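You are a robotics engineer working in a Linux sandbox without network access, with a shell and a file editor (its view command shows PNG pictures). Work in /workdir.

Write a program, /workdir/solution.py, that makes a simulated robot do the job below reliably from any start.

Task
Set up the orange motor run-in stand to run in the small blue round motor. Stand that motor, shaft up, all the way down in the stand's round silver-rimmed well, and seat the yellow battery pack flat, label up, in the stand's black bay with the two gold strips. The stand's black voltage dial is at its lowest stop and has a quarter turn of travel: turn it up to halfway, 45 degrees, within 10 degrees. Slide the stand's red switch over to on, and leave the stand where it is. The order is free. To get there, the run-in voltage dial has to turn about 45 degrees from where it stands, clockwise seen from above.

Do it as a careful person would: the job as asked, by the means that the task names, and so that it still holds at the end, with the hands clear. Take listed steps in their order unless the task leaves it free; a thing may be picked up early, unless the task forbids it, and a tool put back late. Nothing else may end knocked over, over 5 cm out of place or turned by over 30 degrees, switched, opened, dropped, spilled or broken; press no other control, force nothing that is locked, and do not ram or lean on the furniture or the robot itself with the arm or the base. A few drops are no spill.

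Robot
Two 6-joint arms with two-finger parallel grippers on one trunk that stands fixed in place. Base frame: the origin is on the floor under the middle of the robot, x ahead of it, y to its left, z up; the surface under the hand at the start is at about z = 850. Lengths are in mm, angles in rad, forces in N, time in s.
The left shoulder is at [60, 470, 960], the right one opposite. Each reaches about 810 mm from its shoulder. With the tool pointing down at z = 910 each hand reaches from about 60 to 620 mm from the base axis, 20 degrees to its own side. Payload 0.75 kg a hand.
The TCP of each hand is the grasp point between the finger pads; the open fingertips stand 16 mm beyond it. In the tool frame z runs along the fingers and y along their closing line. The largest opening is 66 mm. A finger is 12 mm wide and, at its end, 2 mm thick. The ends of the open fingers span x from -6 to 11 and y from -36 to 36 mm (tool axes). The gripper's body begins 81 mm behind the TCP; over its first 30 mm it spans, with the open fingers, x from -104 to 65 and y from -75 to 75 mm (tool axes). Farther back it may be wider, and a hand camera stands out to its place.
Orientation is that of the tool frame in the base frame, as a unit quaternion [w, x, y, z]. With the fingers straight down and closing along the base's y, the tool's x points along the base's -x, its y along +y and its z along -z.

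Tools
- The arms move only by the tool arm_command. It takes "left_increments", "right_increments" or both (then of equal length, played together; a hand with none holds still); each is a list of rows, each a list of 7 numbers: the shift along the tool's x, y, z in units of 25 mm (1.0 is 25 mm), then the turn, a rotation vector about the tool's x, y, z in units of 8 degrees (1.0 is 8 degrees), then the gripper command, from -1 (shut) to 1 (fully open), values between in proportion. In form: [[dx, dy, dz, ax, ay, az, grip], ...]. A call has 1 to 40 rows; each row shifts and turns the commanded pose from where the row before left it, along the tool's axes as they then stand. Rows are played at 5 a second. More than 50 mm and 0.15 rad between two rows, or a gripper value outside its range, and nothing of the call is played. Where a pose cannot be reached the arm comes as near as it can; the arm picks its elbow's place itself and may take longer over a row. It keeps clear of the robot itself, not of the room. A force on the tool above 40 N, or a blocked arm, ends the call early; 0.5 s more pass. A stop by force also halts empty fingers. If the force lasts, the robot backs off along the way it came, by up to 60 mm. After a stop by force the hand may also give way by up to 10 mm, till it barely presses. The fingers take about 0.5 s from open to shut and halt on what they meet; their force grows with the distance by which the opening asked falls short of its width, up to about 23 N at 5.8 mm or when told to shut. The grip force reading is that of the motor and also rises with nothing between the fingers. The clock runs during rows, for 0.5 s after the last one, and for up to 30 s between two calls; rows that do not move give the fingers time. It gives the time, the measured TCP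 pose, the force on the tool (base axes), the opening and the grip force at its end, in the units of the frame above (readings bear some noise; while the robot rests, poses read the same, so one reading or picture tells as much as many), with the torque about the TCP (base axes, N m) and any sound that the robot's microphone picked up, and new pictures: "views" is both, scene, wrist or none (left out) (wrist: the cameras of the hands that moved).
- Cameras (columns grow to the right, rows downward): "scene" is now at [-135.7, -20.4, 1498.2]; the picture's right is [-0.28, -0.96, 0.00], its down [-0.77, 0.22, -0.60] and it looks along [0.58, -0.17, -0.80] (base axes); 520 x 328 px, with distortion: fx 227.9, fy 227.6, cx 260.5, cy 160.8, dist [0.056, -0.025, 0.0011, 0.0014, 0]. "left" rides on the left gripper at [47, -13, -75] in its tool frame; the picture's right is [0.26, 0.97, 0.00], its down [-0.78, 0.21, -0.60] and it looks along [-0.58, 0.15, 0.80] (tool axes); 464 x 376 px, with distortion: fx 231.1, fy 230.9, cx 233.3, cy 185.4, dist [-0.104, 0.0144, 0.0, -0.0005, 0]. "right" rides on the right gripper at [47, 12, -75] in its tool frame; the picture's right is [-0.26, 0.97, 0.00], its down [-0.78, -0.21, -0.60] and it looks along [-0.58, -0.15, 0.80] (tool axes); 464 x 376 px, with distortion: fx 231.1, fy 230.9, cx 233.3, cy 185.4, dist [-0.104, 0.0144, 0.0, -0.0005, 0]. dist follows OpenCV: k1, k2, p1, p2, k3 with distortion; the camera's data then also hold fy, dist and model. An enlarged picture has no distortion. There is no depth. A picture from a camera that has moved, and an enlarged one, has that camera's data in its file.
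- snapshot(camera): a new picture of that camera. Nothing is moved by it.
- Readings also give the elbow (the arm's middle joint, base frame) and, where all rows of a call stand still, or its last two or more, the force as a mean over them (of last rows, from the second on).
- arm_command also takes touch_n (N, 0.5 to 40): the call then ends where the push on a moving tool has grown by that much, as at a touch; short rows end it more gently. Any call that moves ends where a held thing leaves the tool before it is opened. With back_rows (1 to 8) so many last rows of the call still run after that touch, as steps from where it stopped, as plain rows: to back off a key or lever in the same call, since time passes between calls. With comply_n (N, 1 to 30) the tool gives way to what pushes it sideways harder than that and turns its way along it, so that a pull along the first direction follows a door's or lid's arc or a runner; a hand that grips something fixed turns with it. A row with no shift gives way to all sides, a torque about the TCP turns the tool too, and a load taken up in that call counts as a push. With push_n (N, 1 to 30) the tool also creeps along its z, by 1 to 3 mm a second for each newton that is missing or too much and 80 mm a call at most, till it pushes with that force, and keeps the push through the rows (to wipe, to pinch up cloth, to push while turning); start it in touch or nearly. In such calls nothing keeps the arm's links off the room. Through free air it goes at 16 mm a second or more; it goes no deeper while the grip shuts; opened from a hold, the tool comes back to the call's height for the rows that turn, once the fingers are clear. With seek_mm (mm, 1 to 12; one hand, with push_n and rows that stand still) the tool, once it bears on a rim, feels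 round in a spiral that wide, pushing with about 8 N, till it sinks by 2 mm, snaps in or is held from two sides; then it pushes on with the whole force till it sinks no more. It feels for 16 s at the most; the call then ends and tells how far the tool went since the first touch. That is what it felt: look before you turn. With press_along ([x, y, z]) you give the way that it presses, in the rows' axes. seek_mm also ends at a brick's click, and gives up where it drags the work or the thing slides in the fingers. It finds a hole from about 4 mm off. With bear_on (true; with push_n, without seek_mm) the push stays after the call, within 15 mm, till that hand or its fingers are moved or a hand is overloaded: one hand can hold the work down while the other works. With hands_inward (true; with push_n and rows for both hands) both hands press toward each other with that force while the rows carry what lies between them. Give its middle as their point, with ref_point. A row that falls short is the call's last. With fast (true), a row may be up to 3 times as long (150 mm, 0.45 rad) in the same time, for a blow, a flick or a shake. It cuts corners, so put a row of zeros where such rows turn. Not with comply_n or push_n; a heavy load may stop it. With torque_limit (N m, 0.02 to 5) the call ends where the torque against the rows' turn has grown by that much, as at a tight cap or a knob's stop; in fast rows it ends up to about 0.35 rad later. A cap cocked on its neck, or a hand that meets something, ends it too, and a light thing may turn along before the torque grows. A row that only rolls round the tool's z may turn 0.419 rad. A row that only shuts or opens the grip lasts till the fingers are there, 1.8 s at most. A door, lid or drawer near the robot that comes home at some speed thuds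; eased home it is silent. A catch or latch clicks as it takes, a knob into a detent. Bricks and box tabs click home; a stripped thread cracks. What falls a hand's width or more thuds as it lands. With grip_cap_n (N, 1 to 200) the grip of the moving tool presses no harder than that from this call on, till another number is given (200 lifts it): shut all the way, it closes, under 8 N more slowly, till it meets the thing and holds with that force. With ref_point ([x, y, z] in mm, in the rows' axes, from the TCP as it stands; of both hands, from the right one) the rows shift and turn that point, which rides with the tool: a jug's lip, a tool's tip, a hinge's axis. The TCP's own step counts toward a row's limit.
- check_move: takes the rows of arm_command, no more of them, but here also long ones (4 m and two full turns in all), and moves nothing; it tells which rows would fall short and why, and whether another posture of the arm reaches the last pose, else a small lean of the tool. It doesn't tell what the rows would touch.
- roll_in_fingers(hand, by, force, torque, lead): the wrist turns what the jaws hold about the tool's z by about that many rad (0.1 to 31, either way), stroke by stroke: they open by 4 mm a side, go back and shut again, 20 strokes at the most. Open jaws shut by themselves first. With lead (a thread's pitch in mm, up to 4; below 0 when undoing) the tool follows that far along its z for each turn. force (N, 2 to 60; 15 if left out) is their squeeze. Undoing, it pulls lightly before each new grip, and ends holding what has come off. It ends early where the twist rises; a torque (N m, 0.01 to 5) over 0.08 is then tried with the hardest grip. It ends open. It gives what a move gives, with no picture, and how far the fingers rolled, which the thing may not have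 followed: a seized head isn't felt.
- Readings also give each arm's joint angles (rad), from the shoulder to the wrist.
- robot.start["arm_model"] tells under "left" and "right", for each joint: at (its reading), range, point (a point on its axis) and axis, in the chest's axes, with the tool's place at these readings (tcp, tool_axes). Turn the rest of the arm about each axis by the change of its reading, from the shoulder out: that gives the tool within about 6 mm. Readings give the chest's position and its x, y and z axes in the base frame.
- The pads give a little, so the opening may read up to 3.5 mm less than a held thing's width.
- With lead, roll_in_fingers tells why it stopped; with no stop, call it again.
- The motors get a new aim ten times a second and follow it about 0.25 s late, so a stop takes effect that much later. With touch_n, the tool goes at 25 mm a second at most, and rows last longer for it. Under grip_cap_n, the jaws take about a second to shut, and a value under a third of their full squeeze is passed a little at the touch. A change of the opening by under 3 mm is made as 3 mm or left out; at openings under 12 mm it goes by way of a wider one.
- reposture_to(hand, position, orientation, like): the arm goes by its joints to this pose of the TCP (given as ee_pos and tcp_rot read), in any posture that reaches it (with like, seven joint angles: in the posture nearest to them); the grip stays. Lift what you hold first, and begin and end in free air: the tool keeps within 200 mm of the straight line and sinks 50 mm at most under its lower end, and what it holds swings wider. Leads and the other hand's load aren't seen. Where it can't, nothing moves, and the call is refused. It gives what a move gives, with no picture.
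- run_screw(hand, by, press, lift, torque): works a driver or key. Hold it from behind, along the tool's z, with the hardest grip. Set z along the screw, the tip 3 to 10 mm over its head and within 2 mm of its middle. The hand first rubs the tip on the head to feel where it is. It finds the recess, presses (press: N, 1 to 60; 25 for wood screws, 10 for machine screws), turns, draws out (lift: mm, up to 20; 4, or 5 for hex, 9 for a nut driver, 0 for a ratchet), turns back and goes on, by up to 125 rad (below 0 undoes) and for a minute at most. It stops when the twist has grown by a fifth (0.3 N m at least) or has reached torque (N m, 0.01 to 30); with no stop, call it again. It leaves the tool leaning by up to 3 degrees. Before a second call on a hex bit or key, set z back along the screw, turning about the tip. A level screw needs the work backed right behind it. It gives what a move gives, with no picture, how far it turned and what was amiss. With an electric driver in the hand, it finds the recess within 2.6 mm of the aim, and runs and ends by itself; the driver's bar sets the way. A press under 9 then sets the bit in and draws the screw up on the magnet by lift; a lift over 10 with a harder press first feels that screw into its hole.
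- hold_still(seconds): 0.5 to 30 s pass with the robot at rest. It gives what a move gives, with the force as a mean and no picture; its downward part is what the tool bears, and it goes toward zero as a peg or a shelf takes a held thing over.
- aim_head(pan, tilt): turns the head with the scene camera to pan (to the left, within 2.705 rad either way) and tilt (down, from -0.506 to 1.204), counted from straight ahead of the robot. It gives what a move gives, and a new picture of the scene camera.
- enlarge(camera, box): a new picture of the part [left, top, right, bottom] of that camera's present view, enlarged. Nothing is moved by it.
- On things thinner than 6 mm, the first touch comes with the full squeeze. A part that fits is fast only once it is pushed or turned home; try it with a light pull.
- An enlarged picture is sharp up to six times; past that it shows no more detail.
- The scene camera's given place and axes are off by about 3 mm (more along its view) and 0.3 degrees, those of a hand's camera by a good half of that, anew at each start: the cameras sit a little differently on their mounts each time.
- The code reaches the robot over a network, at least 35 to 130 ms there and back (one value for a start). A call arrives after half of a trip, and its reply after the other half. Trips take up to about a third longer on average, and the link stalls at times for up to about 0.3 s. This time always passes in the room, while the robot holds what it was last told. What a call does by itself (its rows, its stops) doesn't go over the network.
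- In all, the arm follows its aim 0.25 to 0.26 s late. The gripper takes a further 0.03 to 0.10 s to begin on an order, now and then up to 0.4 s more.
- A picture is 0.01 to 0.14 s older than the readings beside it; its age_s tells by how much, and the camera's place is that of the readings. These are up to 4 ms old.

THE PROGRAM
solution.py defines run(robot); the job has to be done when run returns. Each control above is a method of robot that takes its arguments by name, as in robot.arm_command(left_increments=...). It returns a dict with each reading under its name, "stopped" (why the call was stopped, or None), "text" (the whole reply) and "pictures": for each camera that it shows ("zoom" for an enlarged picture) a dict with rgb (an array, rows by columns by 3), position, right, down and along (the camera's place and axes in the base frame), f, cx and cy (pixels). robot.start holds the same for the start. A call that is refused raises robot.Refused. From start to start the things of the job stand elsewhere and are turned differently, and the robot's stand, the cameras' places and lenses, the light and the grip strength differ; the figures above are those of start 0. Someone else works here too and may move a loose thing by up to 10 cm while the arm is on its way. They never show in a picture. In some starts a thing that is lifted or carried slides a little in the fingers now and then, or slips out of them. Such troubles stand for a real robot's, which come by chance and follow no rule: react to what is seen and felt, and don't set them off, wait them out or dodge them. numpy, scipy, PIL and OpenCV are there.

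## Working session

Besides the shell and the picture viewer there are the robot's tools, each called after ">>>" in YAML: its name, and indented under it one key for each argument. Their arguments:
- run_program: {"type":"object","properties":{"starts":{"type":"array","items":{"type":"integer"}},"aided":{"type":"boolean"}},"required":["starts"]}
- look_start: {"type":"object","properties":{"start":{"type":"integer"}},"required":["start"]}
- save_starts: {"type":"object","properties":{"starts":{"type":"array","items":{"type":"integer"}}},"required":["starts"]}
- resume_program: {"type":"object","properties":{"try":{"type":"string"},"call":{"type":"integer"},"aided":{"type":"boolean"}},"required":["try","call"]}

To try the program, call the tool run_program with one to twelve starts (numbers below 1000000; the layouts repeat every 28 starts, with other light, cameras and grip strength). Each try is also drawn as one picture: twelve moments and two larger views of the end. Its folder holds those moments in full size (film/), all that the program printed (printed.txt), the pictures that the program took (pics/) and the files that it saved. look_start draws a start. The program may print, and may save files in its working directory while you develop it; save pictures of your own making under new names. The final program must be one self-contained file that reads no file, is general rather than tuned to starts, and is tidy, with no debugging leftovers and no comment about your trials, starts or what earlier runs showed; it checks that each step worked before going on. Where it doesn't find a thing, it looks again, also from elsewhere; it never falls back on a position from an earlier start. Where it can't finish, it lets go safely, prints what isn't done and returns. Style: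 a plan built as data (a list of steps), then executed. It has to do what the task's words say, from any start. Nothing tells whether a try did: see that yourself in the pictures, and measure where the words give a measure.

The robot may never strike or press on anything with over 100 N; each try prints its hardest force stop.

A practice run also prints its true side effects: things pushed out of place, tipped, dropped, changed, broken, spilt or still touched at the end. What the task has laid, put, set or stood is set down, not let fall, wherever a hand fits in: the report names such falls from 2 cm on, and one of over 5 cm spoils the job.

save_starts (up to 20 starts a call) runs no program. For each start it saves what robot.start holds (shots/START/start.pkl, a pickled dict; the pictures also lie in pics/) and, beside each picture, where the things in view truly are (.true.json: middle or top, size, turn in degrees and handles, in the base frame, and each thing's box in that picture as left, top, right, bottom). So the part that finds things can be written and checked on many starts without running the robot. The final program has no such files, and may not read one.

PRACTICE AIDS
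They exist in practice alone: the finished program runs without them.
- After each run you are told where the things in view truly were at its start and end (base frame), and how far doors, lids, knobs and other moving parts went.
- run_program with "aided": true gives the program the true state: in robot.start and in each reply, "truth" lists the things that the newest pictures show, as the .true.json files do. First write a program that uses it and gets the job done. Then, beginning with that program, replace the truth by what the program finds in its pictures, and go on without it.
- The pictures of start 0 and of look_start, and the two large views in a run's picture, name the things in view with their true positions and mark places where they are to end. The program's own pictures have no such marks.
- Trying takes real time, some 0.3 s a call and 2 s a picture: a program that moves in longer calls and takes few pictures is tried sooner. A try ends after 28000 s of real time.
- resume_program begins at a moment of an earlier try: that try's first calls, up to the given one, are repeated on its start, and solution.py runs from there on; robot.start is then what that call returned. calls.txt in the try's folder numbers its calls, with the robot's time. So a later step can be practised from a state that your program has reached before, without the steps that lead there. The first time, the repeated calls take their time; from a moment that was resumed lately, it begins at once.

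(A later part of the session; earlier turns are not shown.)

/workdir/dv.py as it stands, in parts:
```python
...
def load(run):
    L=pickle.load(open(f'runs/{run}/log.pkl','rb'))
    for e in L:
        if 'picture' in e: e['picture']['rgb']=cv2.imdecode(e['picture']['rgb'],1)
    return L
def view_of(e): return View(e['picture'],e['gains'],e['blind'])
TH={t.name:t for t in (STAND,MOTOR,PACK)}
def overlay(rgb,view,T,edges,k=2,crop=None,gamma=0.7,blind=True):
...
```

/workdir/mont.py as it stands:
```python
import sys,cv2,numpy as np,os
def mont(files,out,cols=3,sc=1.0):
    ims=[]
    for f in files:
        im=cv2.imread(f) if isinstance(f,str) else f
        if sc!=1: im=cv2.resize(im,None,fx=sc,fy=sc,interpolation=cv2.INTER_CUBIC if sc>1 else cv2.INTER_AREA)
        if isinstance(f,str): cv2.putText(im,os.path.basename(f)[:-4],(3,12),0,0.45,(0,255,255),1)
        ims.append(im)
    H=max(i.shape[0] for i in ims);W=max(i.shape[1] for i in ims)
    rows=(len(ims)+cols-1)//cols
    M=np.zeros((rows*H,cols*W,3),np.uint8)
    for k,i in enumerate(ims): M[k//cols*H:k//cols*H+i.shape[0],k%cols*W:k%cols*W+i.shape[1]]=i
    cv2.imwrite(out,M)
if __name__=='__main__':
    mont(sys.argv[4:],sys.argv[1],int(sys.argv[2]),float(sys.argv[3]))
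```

>>> run_program:
  starts: [1,2,3,5,6,7]

```text
start 1: the program ran to its end; ended at 148 s after 160 calls; force stops 0; side effects: none; picture: runs/012_start1/film.png
truly, at the start (base frame, mm): brushed motor middle [345.0, -164.0, 866.0], turned -86.0 degrees; run-in stand motor well top [420.0, -98.0, 876.0], turned -90.0 degrees; battery pack middle [309.0, 150.0, 858.0], turned -53.0 degrees; run-in stand pack bay top [414.0, 0.0, 878.0], turned -90.0 degrees; run-in voltage dial middle [374.0, -54.0, 884.0], turned to 0.0 degrees (shut 0.0, open 90.0); run-in stand switch middle [371.0, -3.0, 880.0], slid to 0.0 (shut 0.0, open 8.0); motor run-in stand middle [400.0, -50.0, 871.0], turned -90.0 degrees; battery pack middle [515.0, -80.0, 858.0], turned -10.0 degrees; battery pack middle [580.0, -50.0, 858.0], turned -82.0 degrees; brushed motor middle [590.0, 80.0, 866.0], turned -90.0 degrees; charger mode dial middle [620.0, -220.0, 894.0], turned to 0.0 degrees (shut 0.0, open 90.0); battery pack middle [520.0, -350.0, 858.0], turned -20.0 degrees; charger start key middle [622.0, -258.0, 888.0], slid to -0.0 (shut 0.0, open 2.0)
truly, at the end (base frame, mm): brushed motor middle [421.0, -99.0, 892.0], turned -173.0 degrees; run-in stand motor well top [420.0, -98.0, 876.0], turned -90.0 degrees; battery pack middle [413.0, -1.0, 886.0], turned -90.0 degrees; run-in stand pack bay top [413.0, -1.0, 878.0], turned -90.0 degrees; run-in voltage dial middle [373.0, -55.0, 884.0], turned to 45.7 degrees (shut 0.0, open 90.0); run-in stand switch middle [371.0, -12.0, 880.0], slid to 7.9 (shut 0.0, open 8.0); battery pack middle [520.0, -350.0, 858.0], turned -20.0 degrees; ribbed front wheel middle [540.0, 400.0, 877.0], turned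 0.0 degrees; front suspension arm middle [538.0, 437.0, 875.0], turned to -0.1 degrees (shut -2.0, open 11.0); motor shaft middle [421.0, -99.0, 913.0], turned to 0.0 degrees (shut 0.0, open 360.0); front suspension arm middle [536.0, 514.0, 875.0], turned to -0.1 degrees (shut -2.0, open 11.0); ribbed front wheel middle [538.0, 548.0, 877.0], turned -3.0 degrees
truly, parts that move: run-in voltage dial turns from 0 (shut) to 90 (open) degrees: 0 at the start, 0 to 45.7 on the way, 45.7 at the end; run-in stand switch slides from 0 (shut) to 8 (open) mm: 0 at the start, 0 to 7.9 on the way, 7.9 at the end; charger mode dial turns from 0 (shut) to 90 (open) degrees: 0 at the start, 0 to 0 on the way, 0 at the end; charger start key slides from 0 (shut) to 2 (open) mm: -0 at the start, -0 to -0 on the way, -0 at the end; front suspension arm turns from -2 (shut) to 11 (open) degrees: -0.1 at the start, -0.1 to -0.1 on the way, -0.1 at the end; front suspension arm turns from -2 (shut) to 11 (open) degrees: -0.1 at the start, -0.1 to -0.1 on the way, -0.1 at the end; motor shaft turns from 0 (shut) to 360 (open) degrees: 0 at the start, 0 to 0 on the way, 0 at the end; tie rod slides from -7 (shut) to 7 (open) mm: -0 at the start, -0 to -0 on the way, -0 at the end
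Done: the motor stands in the well, the battery pack lies in the bay, the dial is at halfway, the switch is on.
calls 160 t 147.6 cpu 13

start 2: the program ran to its end; ended at 189 s after 205 calls; force stops 0; side effects: none; picture: runs/012_start2/film.png
truly, at the start (base frame, mm): brushed motor middle [304.0, -233.0, 866.0], turned 101.0 degrees; run-in stand motor well top [420.0, -98.0, 876.0], turned -90.0 degrees; battery pack middle [291.0, -13.0, 858.0], turned 178.0 degrees; run-in stand pack bay top [414.0, 0.0, 878.0], turned -90.0 degrees; run-in voltage dial middle [374.0, -54.0, 884.0], turned to 0.0 degrees (shut 0.0, open 90.0); run-in stand switch middle [371.0, -3.0, 880.0], slid to 0.0 (shut 0.0, open 8.0); motor run-in stand middle [400.0, -50.0, 871.0], turned -90.0 degrees; battery pack middle [515.0, -80.0, 858.0], turned -10.0 degrees; brushed motor middle [590.0, 80.0, 866.0], turned -90.0 degrees; battery pack middle [580.0, -50.0, 858.0], turned -82.0 degrees; battery pack middle [520.0, -350.0, 858.0], turned -20.0 degrees; cross wrench middle [615.0, 221.0, 854.0], turned -104.0 degrees; charger mode dial middle [620.0, -220.0, 894.0], turned to 0.0 degrees (shut 0.0, open 90.0)
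truly, at the end (base frame, mm): brushed motor middle [421.0, -105.0, 892.0], turned 100.0 degrees; run-in stand motor well top [421.0, -106.0, 876.0], turned -91.0 degrees; battery pack middle [415.0, -7.0, 886.0], turned -91.0 degrees; run-in stand pack bay top [416.0, -8.0, 878.0], turned -91.0 degrees; run-in voltage dial middle [375.0, -61.0, 884.0], turned to 44.7 degrees (shut 0.0, open 90.0); run-in stand switch middle [374.0, -18.0, 880.0], slid to 8.0 (shut 0.0, open 8.0); battery pack middle [520.0, -350.0, 858.0], turned -20.0 degrees; ribbed front wheel middle [540.0, 400.0, 877.0], turned 0.0 degrees; front suspension arm middle [538.0, 437.0, 875.0], turned to -0.1 degrees (shut -2.0, open 11.0); front suspension arm middle [536.0, 514.0, 875.0], turned to -0.1 degrees (shut -2.0, open 11.0); motor shaft middle [421.0, -105.0, 913.0], turned to -28782.1 degrees (shut 0.0, open 360.0); ribbed front wheel middle [538.0, 548.0, 877.0], turned -3.0 degrees
truly, parts that move: run-in voltage dial turns from 0 (shut) to 90 (open) degrees: 0 at the start, 0 to 44.7 on the way, 44.7 at the end; run-in stand switch slides from 0 (shut) to 8 (open) mm: 0 at the start, 0 to 8 on the way, 8 at the end; charger mode dial turns from 0 (shut) to 90 (open) degrees: 0 at the start, 0 to 0 on the way, 0 at the end; front suspension arm turns from -2 (shut) to 11 (open) degrees: -0.1 at the start, -0.1 to -0.1 on the way, -0.1 at the end; steering bellcrank turns from -25 (shut) to 25 (open) degrees: -0 at the start, -0 to -0 on the way, -0 at the end; front suspension arm turns from -2 (shut) to 11 (open) degrees: -0.1 at the start, -0.1 to -0.1 on the way, -0.1 at the end; front suspension arm turns from -2 (shut) to 11 (open) degrees: -0.1 at the start, -0.1 to -0.1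 on the way, -0.1 at the end; tie rod slides from -7 (shut) to 7 (open) mm: -0 at the start, -0 to -0 on the way, -0 at the end
Trouble before the motor stands in the well: the motor isn't seen where it was expected
Done: the motor stands in the well, the battery pack lies in the bay, the dial is at halfway, the switch is on.
calls 205 t 188.5 cpu 17

start 3: the program ran to its end; ended at 197 s after 189 calls; force stops 0; side effects: none; picture: runs/012_start3/film.png
truly, at the start (base frame, mm): brushed motor middle [415.0, -339.0, 866.0], turned 12.0 degrees; run-in stand motor well top [420.0, -98.0, 876.0], turned -90.0 degrees; battery pack middle [410.0, 169.0, 858.0], turned 94.0 degrees; run-in stand pack bay top [414.0, 0.0, 878.0], turned -90.0 degrees; run-in voltage dial middle [374.0, -54.0, 884.0], turned to 0.0 degrees (shut 0.0, open 90.0); run-in stand switch middle [372.0, -3.0, 880.0], slid to 0.0 (shut 0.0, open 8.0); motor run-in stand middle [400.0, -50.0, 871.0], turned -90.0 degrees; battery pack middle [515.0, -80.0, 858.0], turned -10.0 degrees; battery pack middle [520.0, -350.0, 858.0], turned -20.0 degrees; charger mode dial middle [620.0, -220.0, 894.0], turned to 0.0 degrees (shut 0.0, open 90.0); battery pack middle [580.0, -50.0, 858.0], turned -82.0 degrees; charger start key middle [622.0, -258.0, 888.0], slid to -0.0 (shut 0.0, open 2.0); brushed motor middle [590.0, 80.0, 866.0], turned -90.0 degrees; pack charger middle [640.0, -210.0, 873.0], turned -90.0 degrees; cross wrench middle [615.0, 221.0, 854.0], turned -104.0 degrees
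truly, at the end (base frame, mm): brushed motor middle [419.0, -98.0, 892.0], turned -138.0 degrees; run-in stand motor well top [420.0, -99.0, 876.0], turned -89.0 degrees; battery pack middle [413.0, 0.0, 886.0], turned -89.0 degrees; run-in stand pack bay top [413.0, -1.0, 878.0], turned -89.0 degrees; run-in voltage dial middle [374.0, -55.0, 884.0], turned to 45.8 degrees (shut 0.0, open 90.0); run-in stand switch middle [371.0, -12.0, 880.0], slid to 8.0 (shut 0.0, open 8.0); battery pack middle [520.0, -350.0, 858.0], turned -20.0 degrees; ribbed front wheel middle [540.0, 400.0, 877.0], turned 0.0 degrees; front suspension arm middle [538.0, 437.0, 875.0], turned to -0.1 degrees (shut -2.0, open 11.0); front suspension arm middle [536.0, 514.0, 875.0], turned to -0.1 degrees (shut -2.0, open 11.0); motor shaft middle [419.0, -98.0, 913.0], turned to 0.0 degrees (shut 0.0, open 360.0); ribbed front wheel middle [538.0, 548.0, 877.0], turned -3.0 degrees
truly, parts that move: run-in voltage dial turns from 0 (shut) to 90 (open) degrees: 0 at the start, 0 to 45.8 on the way, 45.8 at the end; run-in stand switch slides from 0 (shut) to 8 (open) mm: 0 at the start, 0 to 8 on the way, 8 at the end; charger mode dial turns from 0 (shut) to 90 (open) degrees: 0 at the start, 0 to 0 on the way, 0 at the end; charger start key slides from 0 (shut) to 2 (open) mm: -0 at the start, -0 to -0 on the way, -0 at the end; front suspension arm turns from -2 (shut) to 11 (open) degrees: -0.1 at the start, -0.1 to -0.1 on the way, -0.1 at the end; front suspension arm turns from -2 (shut) to 11 (open) degrees: -0.1 at the start, -0.1 to -0.1 on the way, -0.1 at the end; tie rod slides from -7 (shut) to 7 (open) mm: -0 at the start, -0 to -0 on the way, -0 at the end; steering knuckle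 turns from -25 (shut) to 25 (open) degrees: -0 at the start, -0 to -0 on the way, -0 at the end
Trouble before the battery pack lies in the bay: the battery pack isn't seen where it was expected
Done: the motor stands in the well, the battery pack lies in the bay, the dial is at halfway, the switch is on.
calls 189 t 196.4 cpu 16

start 5: the program ran to its end; ended at 188 s after 191 calls; force stops 0; side effects: none; picture: runs/012_start5/film.png
truly, at the start (base frame, mm): brushed motor middle [334.0, -161.0, 866.0], turned -71.0 degrees; run-in stand motor well top [420.0, -98.0, 876.0], turned -90.0 degrees; battery pack middle [273.0, 117.0, 858.0], turned 44.0 degrees; run-in stand pack bay top [414.0, 0.0, 878.0], turned -90.0 degrees; run-in voltage dial middle [374.0, -54.0, 884.0], turned to 0.0 degrees (shut 0.0, open 90.0); run-in stand switch middle [371.0, -3.0, 880.0], slid to 0.0 (shut 0.0, open 8.0); motor run-in stand middle [400.0, -50.0, 871.0], turned -90.0 degrees; battery pack middle [515.0, -80.0, 858.0], turned -10.0 degrees; brushed motor middle [590.0, 80.0, 866.0], turned -90.0 degrees; battery pack middle [580.0, -50.0, 858.0], turned -82.0 degrees; charger mode dial middle [620.0, -220.0, 894.0], turned to 0.0 degrees (shut 0.0, open 90.0); battery pack middle [520.0, -350.0, 858.0], turned -20.0 degrees; charger start key middle [622.0, -258.0, 888.0], slid to -0.0 (shut 0.0, open 2.0); cross wrench middle [615.0, 221.0, 854.0], turned -104.0 degrees
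truly, at the end (base frame, mm): brushed motor middle [421.0, -99.0, 892.0], turned -82.0 degrees; run-in stand motor well top [420.0, -100.0, 876.0], turned -89.0 degrees; battery pack middle [412.0, -2.0, 886.0], turned -89.0 degrees; run-in stand pack bay top [412.0, -2.0, 878.0], turned -89.0 degrees; run-in voltage dial middle [373.0, -57.0, 884.0], turned to 44.5 degrees (shut 0.0, open 90.0); run-in stand switch middle [370.0, -14.0, 880.0], slid to 8.0 (shut 0.0, open 8.0); ribbed front wheel middle [540.0, 400.0, 877.0], turned 0.0 degrees; battery pack middle [520.0, -350.0, 858.0], turned -20.0 degrees; front suspension arm middle [538.0, 437.0, 875.0], turned to -0.1 degrees (shut -2.0, open 11.0); front suspension arm middle [536.0, 514.0, 875.0], turned to -0.1 degrees (shut -2.0, open 11.0); motor shaft middle [421.0, -99.0, 913.0], turned to 29692.9 degrees (shut 0.0, open 360.0); ribbed front wheel middle [538.0, 548.0, 877.0], turned -3.0 degrees
truly, parts that move: run-in voltage dial turns from 0 (shut) to 90 (open) degrees: 0 at the start, 0 to 44.5 on the way, 44.5 at the end; run-in stand switch slides from 0 (shut) to 8 (open) mm: 0 at the start, 0 to 8 on the way, 8 at the end; charger mode dial turns from 0 (shut) to 90 (open) degrees: 0 at the start, 0 to 0 on the way, 0 at the end; charger start key slides from 0 (shut) to 2 (open) mm: -0 at the start, -0 to -0 on the way, -0 at the end; front suspension arm turns from -2 (shut) to 11 (open) degrees: -0.1 at the start, -0.1 to -0.1 on the way, -0.1 at the end; front suspension arm turns from -2 (shut) to 11 (open) degrees: -0.1 at the start, -0.1 to -0.1 on the way, -0.1 at the end; motor shaft turns from 0 (shut) to 360 (open) degrees: 0 at the start, 0 to 29692.9 on the way, 29692.9 at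 the end; tie rod slides from -7 (shut) to 7 (open) mm: -0 at the start, -0 to -0 on the way, -0 at the end
Done: the motor stands in the well, the battery pack lies in the bay, the dial is at halfway, the switch is on.
calls 191 t 187.3 cpu 13

start 6: the program ran to its end; ended at 370 s after 392 calls; force stops 0; side effects: none; picture: runs/012_start6/film.png
truly, at the start (base frame, mm): brushed motor middle [446.0, -175.0, 866.0], turned 113.0 degrees; run-in stand motor well top [470.0, -98.0, 876.0], turned -90.0 degrees; battery pack middle [423.0, 202.0, 858.0], turned -62.0 degrees; run-in stand pack bay top [464.0, 0.0, 878.0], turned -90.0 degrees; run-in voltage dial middle [424.0, -54.0, 884.0], turned to 0.0 degrees (shut 0.0, open 90.0); run-in stand switch middle [422.0, -3.0, 880.0], slid to 0.0 (shut 0.0, open 8.0); motor run-in stand middle [450.0, -50.0, 871.0], turned -90.0 degrees; battery pack middle [565.0, -80.0, 858.0], turned -10.0 degrees; brushed motor middle [640.0, 80.0, 866.0], turned -90.0 degrees; battery pack middle [630.0, -50.0, 858.0], turned -82.0 degrees
truly, at the end (base frame, mm): brushed motor middle [470.0, -97.0, 892.0], turned 140.0 degrees; run-in stand motor well top [470.0, -98.0, 876.0], turned -90.0 degrees; battery pack middle [462.0, -1.0, 886.0], turned -90.0 degrees; run-in stand pack bay top [464.0, 0.0, 878.0], turned -90.0 degrees; run-in voltage dial middle [424.0, -54.0, 884.0], turned to 44.9 degrees (shut 0.0, open 90.0); run-in stand switch middle [422.0, -11.0, 880.0], slid to 8.0 (shut 0.0, open 8.0); ribbed front wheel middle [590.0, 400.0, 877.0], turned 0.0 degrees; front suspension arm middle [588.0, 437.0, 875.0], turned to -0.1 degrees (shut -2.0, open 11.0); battery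 pack middle [570.0, -350.0, 858.0], turned -20.0 degrees; motor shaft middle [470.0, -97.0, 913.0], turned to -0.0 degrees (shut 0.0, open 360.0); front suspension arm middle [586.0, 514.0, 875.0], turned to -0.1 degrees (shut -2.0, open 11.0); ribbed front wheel middle [588.0, 548.0, 877.0], turned -3.0 degrees
truly, parts that move: run-in voltage dial turns from 0 (shut) to 90 (open) degrees: 0 at the start, 0 to 44.9 on the way, 44.9 at the end; run-in stand switch slides from 0 (shut) to 8 (open) mm: 0 at the start, 0 to 8 on the way, 8 at the end; front suspension arm turns from -2 (shut) to 11 (open) degrees: -0.1 at the start, -0.1 to -0.1 on the way, -0.1 at the end; front suspension arm turns from -2 (shut) to 11 (open) degrees: -0.1 at the start, -0.1 to -0.1 on the way, -0.1 at the end; motor shaft turns from 0 (shut) to 360 (open) degrees: 0 at the start, 0 to 0 on the way, -0 at the end; tie rod slides from -7 (shut) to 7 (open) mm: -0 at the start, -0 to -0 on the way, -0 at the end; steering knuckle turns from -25 (shut) to 25 (open) degrees: -0 at the start, -0 to -0 on the way, -0 at the end; charger mode dial turns from 0 (shut) to 90 (open) degrees: 0 at the start, 0 to 0 on the way, 0 at the end
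Trouble before the battery pack lies in the bay: the battery pack isn't seen where it was expected
Trouble before the battery pack lies in the bay: the battery pack doesn't go into its seat
Trouble before the battery pack lies in the bay: no hand can take the battery pack as it lies
Trouble before the battery pack lies in the bay: no hand can take the battery pack as it lies
Trouble before the battery pack lies in the bay: no hand can take the battery pack as it lies
Trouble before the motor stands in the well: the motor isn't seen where it was expected
Trouble before the motor stands in the well: the motor isn't seen where it was expected
Trouble before the motor stands in the well: the motor no longer lies as it was seen
Trouble before the motor stands in the well: the motor no longer lies as it was seen
Trouble before the motor stands in the well: the motor no longer lies as it was seen
Done: the motor stands in the well, the battery pack lies in the bay, the dial is at halfway, the switch is on.
calls 392 t 368.8 cpu 43

start 7: the program ran to its end; ended at 162 s after 162 calls; force stops 0; side effects: none; picture: runs/012_start7/film.png
truly, at the start (base frame, mm): brushed motor middle [425.0, -212.0, 866.0], turned -143.0 degrees; run-in stand motor well top [470.0, -48.0, 876.0], turned -90.0 degrees; battery pack middle [409.0, 253.0, 858.0], turned -130.0 degrees; run-in stand pack bay top [464.0, 50.0, 878.0], turned -90.0 degrees; run-in voltage dial middle [424.0, -4.0, 884.0], turned to 0.0 degrees (shut 0.0, open 90.0); run-in stand switch middle [422.0, 47.0, 880.0], slid to 0.0 (shut 0.0, open 8.0); motor run-in stand middle [450.0, 0.0, 871.0], turned -90.0 degrees; battery pack middle [565.0, -30.0, 858.0], turned -10.0 degrees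; brushed motor middle [640.0, 130.0, 866.0], turned -90.0 degrees; battery pack middle [630.0, 0.0, 858.0], turned -82.0 degrees; battery pack middle [570.0, -300.0, 858.0], turned -20.0 degrees
truly, at the end (base frame, mm): brushed motor middle [470.0, -48.0, 892.0], turned -81.0 degrees; run-in stand motor well top [470.0, -48.0, 876.0], turned -90.0 degrees; battery pack middle [465.0, 50.0, 886.0], turned -91.0 degrees; run-in stand pack bay top [464.0, 50.0, 878.0], turned -90.0 degrees; run-in voltage dial middle [424.0, -4.0, 884.0], turned to 43.4 degrees (shut 0.0, open 90.0); run-in stand switch middle [421.0, 39.0, 880.0], slid to 8.0 (shut 0.0, open 8.0); ribbed front wheel middle [590.0, 450.0, 877.0], turned 0.0 degrees; battery pack middle [570.0, -300.0, 858.0], turned -20.0 degrees; front suspension arm middle [588.0, 487.0, 875.0], turned to -0.1 degrees (shut -2.0, open 11.0)
truly, parts that move: run-in voltage dial turns from 0 (shut) to 90 (open) degrees: 0 at the start, 0 to 43.4 on the way, 43.4 at the end; run-in stand switch slides from 0 (shut) to 8 (open) mm: 0 at the start, 0 to 8 on the way, 8 at the end; front suspension arm turns from -2 (shut) to 11 (open) degrees: -0.1 at the start, -0.1 to -0.1 on the way, -0.1 at the end; tie rod slides from -7 (shut) to 7 (open) mm: -0 at the start, -0 to -0 on the way, -0 at the end; motor shaft turns from 0 (shut) to 360 (open) degrees: -0 at the start, -0 to -0 on the way, -0 at the end; charger mode dial turns from 0 (shut) to 90 (open) degrees: 0 at the start, 0 to 0 on the way, 0 at the end; charger start key slides from 0 (shut) to 2 (open) mm: -0 at the start, -0 to -0 on the way, -0 at the end; top drawer unit drawer slides from 0 (shut) to 335 (open) mm: 0 at the start, 0 to 0 on the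 way, 0 at the end
Done: the motor stands in the well, the battery pack lies in the bay, the dial is at halfway, the switch is on.
calls 162 t 160.4 cpu 12
```

```bash
cd /workdir && cut -c1-150 runs/012_start6/dev.txt | awk 'NR>1' | sed -n '55,330p' | grep -v "move.*deg err" | cut -c1-125 | head -170
```

```text
[57] grip (49.2,) w 49.2 f 0.1 F [-1.4, -2.4, -0.9]
[59]   track stand [0.98] [455.3 -45.2 851.9] tilt 1.8 hd -91.0 d [ 2.1 -1.3  1.2]
[60]   track motor [0.85] [474.4 -92.9 878.1] tilt 2.1 hd -91.0 d [ 0.8  0.7 -0.5]
    seated? right [-0.7  0.8 -0.5] rv[ 0.3 -0.2 -0. ]
[66]   recognise battery pack 0.72 [419.6 204.4 850. ] tilt 0 hd -62
[67]   recognise battery pack 0.29 [405.4  -5.1 876. ] tilt 0 hd -0
[67] next_carry 2.3 left hd 28 lean 30 -> [459.9   2.7 878. ] hd -0 lean 30 w 30
[71]   track battery max 0.5 of 10 [445.4 210.4 828.7] tilt 6.8 hd -63.7 d [ 17.4  11.5 -21.3]
[74]   track battery max 0.35 of 10 FAIL
[74] !!! Trouble before the battery pack lies in the bay: the battery pack isn't seen where it was expected
[75] grip (66.0,) w 66.0 f 0.1 F [-0.7, 2.7, -0.1]
[79]   recognise stand 0.82 [445.8 -47.2 850. ] tilt 0 hd -90
[83]   recognise battery pack 0.72 [419.6 204.4 850. ] tilt 0 hd -62
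[84]   recognise battery pack 0.29 [405.4  -4.9 876. ] tilt 0 hd -0
[84] next_carry 2.3 left hd 28 lean 30 -> [459.9   2.8 878. ] hd -0 lean 30 w 30
[88]   track battery max 0.51 of 10 [445.7 210.4 828.3] tilt 6.8 hd -63.6 d [ 18.3  12.4 -21.7]
[91]   track battery max 0.41 of 10 [428.8 205.5 845.2] tilt 2.4 hd -67.0 d [-16.9  -5.   16.9]
[94]   track battery max 0.5 of 10 [422.8 199.7 849.4] tilt 0.9 hd -64.5 d [-6.  -5.7  4.2]
[97]   track battery max 0.55 of 10 [422.9 200.2 849.4] tilt 1.4 hd -63.9 d [ 0.1  0.5 -0. ]
[100]   track battery max 0.52 of 10 [425.  201.2 847.9] tilt 1.4 hd -63.9 d [ 2.1  0.9 -1.4]
[103]   track battery max 0.48 of 10 [424.1 201.6 848.4] tilt 0.6 hd -64.9 d [-0.9  0.4  0.4]
[104] grip (0,) w 28.9 f 27.9 F [-9.3, 11.8, 0.3]
[107]   track battery max 0.66 of 10 [422.  200.  874.5] tilt 1.3 hd -65.4 d [-1.7 -2.1  1.6]
[111]   track battery max 0.71 of 10 [459.1   2.6 930.1] tilt 0.3 hd -89.0 d [-0.1  0.4 -0.4]
[110]   track stand [0.99] [447.7 -51.2 851.2] tilt 0.8 hd -92.0 d [ 1.9 -4.   1.2]
[111] offset [-5.1 -4.4 50.2] rv[ 0.2 -0.6  3.1] in hand [ 9.  -0.8 19.4]
[114]   track battery max 0.68 of 10 [464.5  -3.8 913.5] tilt 0.5 hd -92.5 d [ 0.3 -0.4 -0. ]
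[113]   track stand [0.99] [448.  -51.4 851.6] tilt 0.7 hd -92.1 d [ 0.2 -0.2  0.5]
[114] offset [ 1.1  1.  33.2] rv[-0.  -0.3 -0.4] in hand [ 8.8 -1.2 19.6]
[117]   track battery max 0.63 of 10 [462.3  -1.2 899. ] tilt 1.3 hd -92.4 d [-0.3 -0.2  0.2]
[116]   track stand [0.99] [447.7 -51.7 851.2] tilt 0.6 hd -92.2 d [-0.3 -0.3 -0.4]
[117] offset [-1.5 -1.2 19.3] rv[-0.6  0.7 -0.2] in hand [ 8.9 -1.4 19.3]
[120]   track battery max 0.62 of 10 [463.7  -2.7 902.4] tilt 1.0 hd -92.7 d [0.1 0.4 0.1]
[119]   track stand [0.99] [447.7 -51.5 851.2] tilt 0.6 hd -92.2 d [ 0.   0.2 -0. ]
[120] offset [ 0.1  0.2 22.7] rv[-0.4  0.5 -0.5] in hand [ 8.9 -1.  19.3]
[123]   track battery max 0.59 of 10 [463.9  -2.5 893.9] tilt 0.9 hd -92.9 d [ 0.3  0.4 -0.1]
[122]   track stand [0.99] [448.  -51.5 851.1] tilt 0.6 hd -92.2 d [ 0.2 -0.  -0.1]
[123] offset [-0.   0.2 14.3] rv[-0.4  0.3 -0.6] in hand [ 8.7 -0.6 19.5]
[126]   track battery max 0.57 of 10 [464.1  -3.3 886.7] tilt 0.7 hd -92.8 d [-0.4 -0.4  0.3]
[125]   track stand [0.98] [447.7 -51.9 851.2] tilt 0.5 hd -92.3 d [-0.2 -0.3  0.1]
[126] offset [0.5 0.5 7.1] rv[-0.3  0.2 -0.6] in hand [ 8.9 -1.  19.1]
[129]   track battery max 0.57 of 10 [464.1  -3.2 886.6] tilt 0.6 hd -92.8 d [-0.1  0.1 -0.1]
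[128]   track stand [0.98] [447.8 -51.7 850.9] tilt 0.5 hd -92.2 d [ 0.1  0.1 -0.2]
[129] offset [0.5 0.4 7.2] rv[-0.3  0.1 -0.6] in hand [ 9.  -0.9 19.1]
[132]   track battery max 0.57 of 10 [464.1  -3.1 886.6] tilt 0.3 hd -92.9 d [0.  0.1 0.1]
[131]   track stand [0.98] [447.8 -51.7 851.2] tilt 0.6 hd -92.2 d [-0.1  0.1  0.2]
[132] offset [0.5 0.5 7. ] rv[-0.1 -0.2 -0.7] in hand [ 8.9 -0.8 19. ]
[135]   track battery max 0.61 of 10 [462.6  -1.3 899.5] tilt 1.1 hd -92.8 d [-0.2 -0.3 -0. ]
[134]   track stand [0.99] [447.5 -51.6 851.3] tilt 0.6 hd -92.2 d [-0.3  0.   0.2]
[135] offset [-1.3 -0.6 19.6] rv[-0.4  0.5 -0.6] in hand [ 9.1 -1.2 18.9]
[138]   track battery max 0.64 of 10 [464.3  -2.6 907.5] tilt 1.0 hd -92.6 d [ 0.5  0.3 -0.3]
[137]   track stand [0.99] [447.9 -51.4 851.1] tilt 0.7 hd -92.2 d [ 0.4  0.2 -0.2]
[138] offset [-0.1  0.8 27.7] rv[-0.2  0.3 -0.5] in hand [ 8.9 -0.8 19.4]
[141]   track battery max 0.63 of 10 [463.9  -2.8 899.6] tilt 1.2 hd -92.5 d [-0.2 -0.2 -0.1]
[140]   track stand [0.99] [447.7 -51.6 851.2] tilt 0.6 hd -92.2 d [-0.2 -0.1  0. ]
[141] offset [ 0.2  0.4 19.8] rv[-0.3  0.6 -0.3] in hand [ 9.1 -1.  19.4]
[144]   track battery max 0.62 of 10 [460.7  -2.6 897.3] tilt 21.1 hd -91.1 d [-2.  -1.   7.9]
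[143]   track stand [0.84] [447.5 -51.7 850.8] tilt 0.6 hd -92.2 d [-0.2 -0.1 -0.3]
[144] offset [ 0.  -2.7 18. ] rv[-21.2   0.8   1.3] in hand [ 6.6 -1.8 11.6]
[147]   track battery [0.81] [463.3  -4.5 895.2] tilt 0.7 hd -93.1 d [0.3 0.1 0.6]
[146]   track stand [0.83] [446.9 -51.7 850.5] tilt 1.2 hd -92.0 d [-0.7  0.  -0.3]
[147] offset [ 1.4  0.6 15.7] rv[ 0.7 -0.8 -1.1] in hand [ 6.  -1.7 11.4]
[150]   track battery max 0.72 of 10 [460.   -1.8 902. ] tilt 1.9 hd -91.4 d [-0.3  0.3  0.7]
[149]   track stand [0.84] [446.7 -51.5 850.7] tilt 1.1 hd -92.1 d [-0.2  0.2  0.2]
[150] offset [-1.1 -2.7 22.4] rv[-0.9  0.4  0.7] in hand [ 5.7 -1.4 10.8]
[153]   track battery max 0.64 of 10 [464.8  -1.4 909.1] tilt 1.4 hd -91.2 d [ 0.1 -0.3 -0.8]
[152]   track stand [0.92] [446.8 -51.1 850.5] tilt 1.2 hd -92.0 d [ 0.1  0.4 -0.2]
[153] offset [-1.5  2.2 29.7] rv[-0.6  0.   0.8] in hand [ 6.2 -1.6 11.4]
[156]   track battery [0.74] [464.2  -3.1 903.9] tilt 0.8 hd -90.5 d [-0.2  0.5  0.1]
[155]   track stand [0.88] [446.8 -51.5 850.5] tilt 1.2 hd -92.0 d [ 0.  -0.4  0. ]
[156] offset [-0.   1.5 24.5] rv[-0.2 -0.5  1.4] in hand [ 6.3 -1.2 11.2]
[159]   track battery [0.81] [462.9  -3.7 894.6] tilt 1.0 hd -90.9 d [ 0.1 -0.4 -0.3]
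[158]   track stand [0.85] [446.7 -51.7 850.2] tilt 1.2 hd -92.0 d [-0.1 -0.2 -0.4]
[159] offset [ 0.4  0.3 15.5] rv[ 0.  -0.2  1.1] in hand [ 6.4 -1.6 11.5]
[162]   track battery max 0.69 of 10 [464.8  -5.2 894.9] tilt 1.0 hd -91.8 d [0.7 0.2 0.3]
[161]   track stand [0.84] [447.  -51.8 850.5] tilt 1.2 hd -92.0 d [ 0.3 -0.   0.3]
[162] offset [ 1.9  2.  15.5] rv[ 1.  -0.6  0.2] in hand [ 5.7 -1.3 11.9]
[165]   track battery [0.78] [461.3  -1.8 894.6] tilt 1.3 hd -91.5 d [-0.  -0.2 -0.3]
[164]   track stand [0.86] [446.8 -51.8 850.5] tilt 1.2 hd -92.0 d [-0.1 -0.   0. ]
[165] offset [-1.3 -1.4 15.1] rv[-0.1  0.1  0.5] in hand [ 6.  -1.5 12.1]
[168]   track battery [0.79] [459.4  -2.  895.7] tilt 1.9 hd -91.6 d [-0.1 -0.1  0.3]
[167]   track stand [0.85] [446.9 -51.8 850.4] tilt 1.3 hd -91.9 d [ 0.1 -0.  -0.1]
[168] offset [-1.2 -3.3 16.2] rv[-0.8  0.3  0.3] in hand [ 5.9 -1.6 11.8]
[171]   track battery max 0.71 of 10 [462.5  -3.3 904.1] tilt 1.7 hd -91.0 d [ 0.3  0.2 -0. ]
[170]   track stand [0.89] [446.8 -51.5 850.6] tilt 1.1 hd -92.0 d [-0.1  0.3  0.2]
[171] offset [ 0.3 -0.2 24.6] rv[-0.6  0.4  1. ] in hand [ 5.7 -1.4 12.1]
[174]   track battery [0.78] [463.6  -3.4 894.5] tilt 1.4 hd -91.4 d [-0.1 -0.4 -0.8]
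[173]   track stand [0.83] [446.6 -51.8 850.1] tilt 1.2 hd -92.2 d [-0.1 -0.3 -0.5]
[174] offset [ 0.2  0.9 15.5] rv[-0.6  0.   0.8] in hand [ 6.4 -1.8 12.5]
[177]   track battery [0.76] [465.1  -4.1 894.7] tilt 1.2 hd -91.5 d [0.2 0.2 0.9]
[176]   track stand [0.83] [447.2 -52.  850.5] tilt 1.2 hd -92.1 d [ 0.6 -0.2  0.4]
[177] offset [ 0.7  2.  15.3] rv[0.5 0.  0.6] in hand [ 5.6 -1.6 12.1]
[180]   track battery [0.79] [462.5  -2.5 894.4] tilt 1.6 hd -91.1 d [-0.1  0.1 -0. ]
[179]   track stand [0.84] [446.9 -51.8 850.4] tilt 1.2 hd -92.0 d [-0.3  0.2 -0. ]
[180] offset [-0.8 -0.3 14.9] rv[-0.5  0.2  0.9] in hand [ 5.7 -1.5 12. ]
[183]   track battery [0.74] [460.2  -1.9 896.4] tilt 2.4 hd -91.6 d [ 0.1 -0.   0.1]
[182]   track stand [0.83] [446.8 -51.7 850.4] tilt 1.2 hd -92.2 d [-0.1  0.1  0. ]
[183] offset [-1.2 -2.6 17. ] rv[-1.   1.   0.6] in hand [ 5.5 -1.5 12.1]
[186]   track battery [0.74] [462.7  -2.  902.1] tilt 2.4 hd -90.7 d [0.  0.1 0. ]
[185]   track stand [0.85] [446.8 -51.6 850.7] tilt 1.1 hd -92.1 d [0.  0.1 0.3]
[186] offset [-1.  -0.1 22.5] rv[-0.9  1.   1.4] in hand [ 5.5 -1.4 12.1]
[189]   track battery [0.73] [463.8  -4.  898.4] tilt 1.7 hd -90.7 d [ 0.2  0.2 -0.3]
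[188]   track stand [0.83] [446.8 -51.6 850.4] tilt 1.1 hd -92.1 d [ 0.  -0.  -0.3]
[189] offset [ 1.   1.  19.1] rv[-0.6  0.3  1.4] in hand [ 5.6 -1.2 12.4]
[192]   track battery [0.8] [465.   -4.6 894.7] tilt 1.1 hd -91.3 d [-0.1 -0.   0.4]
[191]   track stand [0.83] [447.  -51.7 850.6] tilt 1.2 hd -92.0 d [ 0.2 -0.1  0.1]
[192] offset [ 1.4  2.2 15.1] rv[ 0.2 -0.1  0.7] in hand [ 5.3 -1.2 12.2]
[192] !!! Trouble before the battery pack lies in the bay: the battery pack doesn't go into its seat
[193] grip (54.9,) w 54.9 f 0.1 F [1.2, -3.9, 0.2]
[197]   recognise stand 0.77 [446.  -47.2 850. ] tilt 0 hd -90
[201]   recognise battery pack 0.82 [484.9   1.3 850. ] tilt 0 hd -90
[201] !!! Trouble before the battery pack lies in the bay: no hand can take the battery pack as it lies
[203]   recognise stand 0.77 [446.  -47.2 850. ] tilt 0 hd -90
[207]   recognise battery pack 0.82 [484.9   1.3 850. ] tilt 0 hd -90
[207] !!! Trouble before the battery pack lies in the bay: no hand can take the battery pack as it lies
[209]   recognise stand 0.77 [446.  -47.2 850. ] tilt 0 hd -90
[213]   recognise battery pack 0.80 [485.    1.2 850. ] tilt 0 hd -90
[213] !!! Trouble before the battery pack lies in the bay: no hand can take the battery pack as it lies
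[215]   recognise stand 0.77 [446.  -47.2 850. ] tilt 0 hd -90
[215] hold_on_stand 1.6 right hd 30 lean 30
[217]   track stand [0.92] [451.4 -45.5 852.3] tilt 1.2 hd -90.7 d [5.4 1.7 2.3]
[218] pointer 134.0
[217]   track stand [0.92] [451.4 -45.5 852.3] tilt 1.2 hd -90.7 d [-0.  0.  0.]
[220]   track stand [0.94] [450.6 -44.5 851.7] tilt 1.2 hd -90.6 d [-0.7  1.  -0.5]
[222]   track stand [0.95] [449.9 -44.2 851.4] tilt 1.0 hd -90.4 d [-0.7  0.3 -0.3]
[224]   track stand [0.97] [449.5 -44.  851.6] tilt 1.0 hd -90.4 d [-0.4  0.2  0.2]
[226]   track stand [0.97] [449.2 -44.1 851.2] tilt 1.0 hd -90.5 d [-0.3 -0.  -0.4]
[227] grip (0, 14) w 21.4 f 14.3 F [-8.1, -10.1, 1.6]
[229] grip (47.4,) w 47.5 f 0.0 F [-8.1, -14.4, 0.0]
[231]   track stand [0.89] [454.9 -44.4 855. ] tilt 2.2 hd -91.1 d [ 5.6 -0.4  3.8]
[232] pointer 91.2
[233]   track stand [0.87] [455.  -44.4 855. ] tilt 2.4 hd -91.1 d [0.1 0.  0. ]
[234] pointer 90.5
[234] hold_on_stand 2.2 right hd -0 lean 35
[236]   track stand [0.88] [453.2 -43.3 854.3] tilt 2.0 hd -91.1 d [7.2 3.8 4.3]
[237] slider -0.2
[236]   track stand [0.9] [453.1 -43.3 854.4] tilt 2.0 hd -91.0 d [-0.1  0.1  0.1]
[239]   track stand [0.9] [452.3 -42.6 854. ] tilt 1.9 hd -90.7 d [-0.8  0.7 -0.4]
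[241]   track stand [0.92] [451.1 -42.3 853.5] tilt 1.8 hd -90.5 d [-1.2  0.2 -0.5]
[243]   track stand [0.91] [450.8 -42.3 853.2] tilt 1.8 hd -90.4 d [-0.3  0.1 -0.4]
[245]   track stand [0.93] [450.8 -42.4 853. ] tilt 1.8 hd -90.4 d [-0.  -0.2 -0.2]
[246] TEXT heard: click
[246] grip (0, 14) w 7.2 f 20.3 F [-2.0, -2.1, 4.9]
[247] grip (33.2,) w 33.1 f 0.0 F [-2.4, -3.1, 5.0]
[249]   track stand [0.88] [452.3 -42.5 854.7] tilt 1.9 hd -90.7 d [ 1.5 -0.1  1.7]
[250] slider 8.0
[251]   track stand [0.92] [452.4 -42.6 854.6] tilt 1.9 hd -90.7 d [ 0.1 -0.  -0. ]
[252] slider 8.0
[256]   recognise stand 0.57 [446.  -49.6 850. ] tilt 0 hd -90
[259]   recognise stand 0.58 [444.3 -50.5 850. ] tilt 0 hd -90
[261]   recognise stand 0.59 [448.2 -46.9 850. ] tilt 0 hd -89
[262]   recognise stand 0.13 [243.9 119.3 850. ] tilt 0 hd -119
[265]   recognise stand 0.61 [445.7 -52.8 850. ] tilt 0 hd -93
[266]   track motor max 0.0 of 10 FAIL
[267]   track battery [0.83] [461.4  -6.1 876.3] tilt 0.9 hd -92.1 d [-0.7 -2.5 -1.7]
    seated? left [ 2.5 -0.6 -1.7] rv[0.7 0.5 0.7]
[269] slider 8.0
[276]   recognise motor 0.61 [465.3 -94.3 876. ] tilt 0 hd 3
[276] next_carry 0.6 right hd 3 lean 25 -> [ 463.3 -101.8  876. ] hd -3 lean 25 w 24
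[279]   track motor max 0.55 of 10 [474.8 -94.7 881.4] tilt 7.3 hd 3.7 d [-3.6 -0.3  5.4]
[282]   track motor max 0.39 of 10 FAIL
[282] !!! Trouble before the motor stands in the well: the motor isn't seen where it was expected
[283] grip (66.0,) w 66.0 f 0.2 F [2.2, 2.8, 6.1]
[287]   recognise stand 0.63 [445.8 -47.  850. ] tilt 0 hd -89
[293]   recognise motor 0.60 [465.3 -94.3 876. ] tilt 0 hd 1
[293] next_carry 0.6 right hd 1 lean 25 -> [466.2 -94.8 876. ] hd 1 lean 25 w 24
[296]   track motor max 0.6 of 10 [475.9 -95.  878.4] tilt 4.8 hd 0.8 d [-2.3 -0.6  2.4]
[299]   track motor max 0.48 of 10 [475.8 -95.3 878.5] tilt 8.1 hd 1.0 d [-0.2 -0.3  0.1]
[302]   track motor max 0.51 of 10 [474.  -94.4 879. ] tilt 6.8 hd 0.9 d [-1.8  0.8  0.5]
[305]   track motor max 0.48 of 10 [474.3 -93.7 879.5] tilt 7.9 hd 1.1 d [0.3 0.7 0.4]
```

View /workdir/runs/012_start6/film.png

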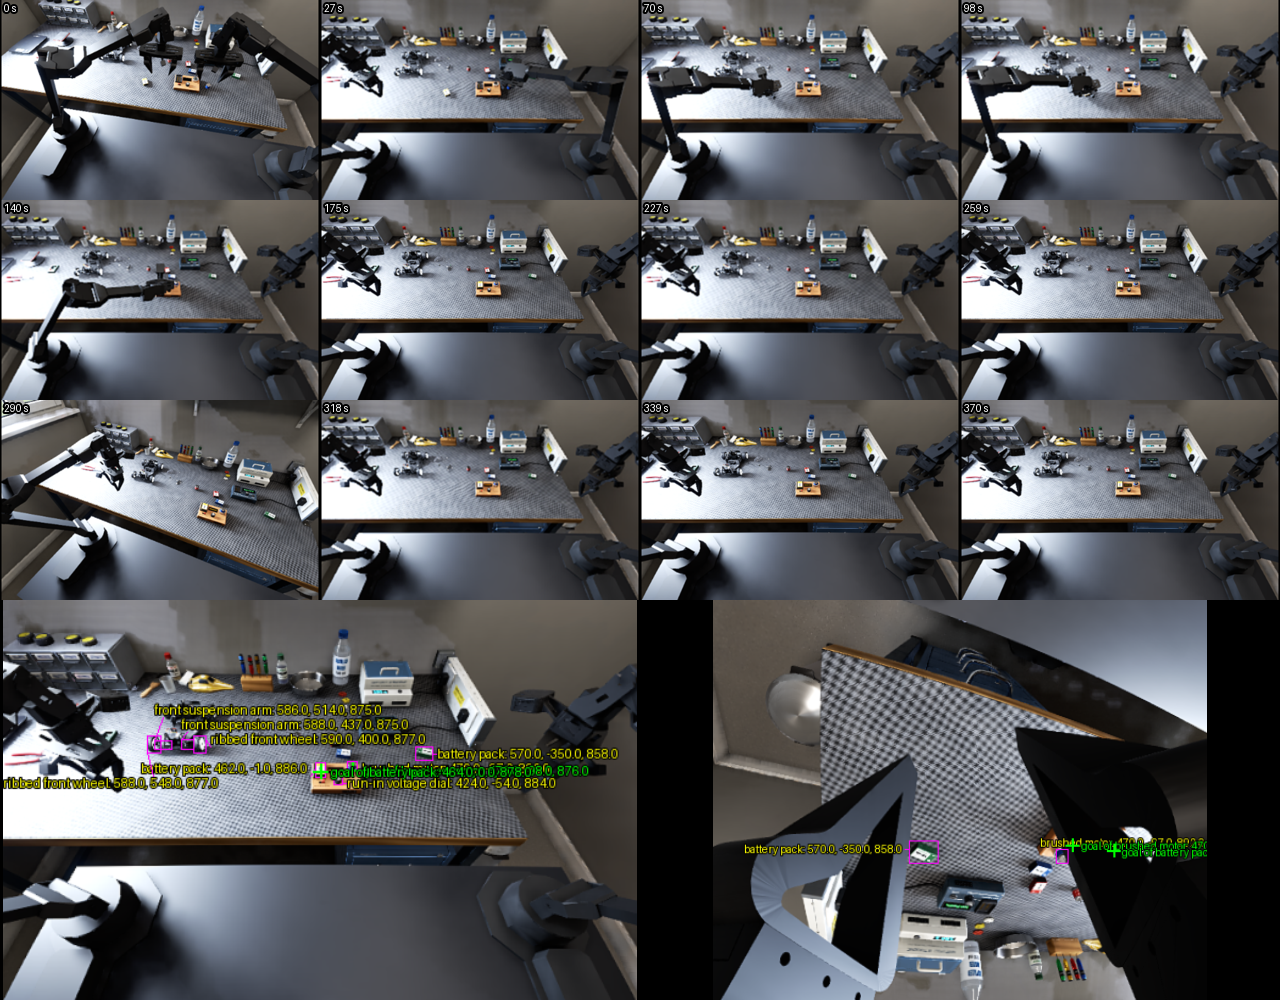

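```bash
cd /workdir && cat > q3.py <<'E'
from dv import *
import sys
L=load(sys.argv[1]); ns=set(map(int,sys.argv[3:])); ims=[]; seen=set()
for e in L:
    if e['kind'] in('track','recognise') and e['n'] in ns and e['n'] not in seen:
        seen.add(e['n']); v=view_of(e); th=TH[e['thing']]
        im=overlay(e['picture']['rgb'],v,e['T'] if e['T'] is not None else e.get('guess'),th.edges,1,gamma=1.0)
        cv2.putText(im,str(e['n']),(5,20),0,0.6,(0,0,255),2); ims.append(im)
mont(ims,'v/a.png',int(sys.argv[2]),0.8)
E
python3 q3.py 012_start6 4 66 71 74 97 103 107 117 129 144 147 201 256
```

```text
(no output)
```

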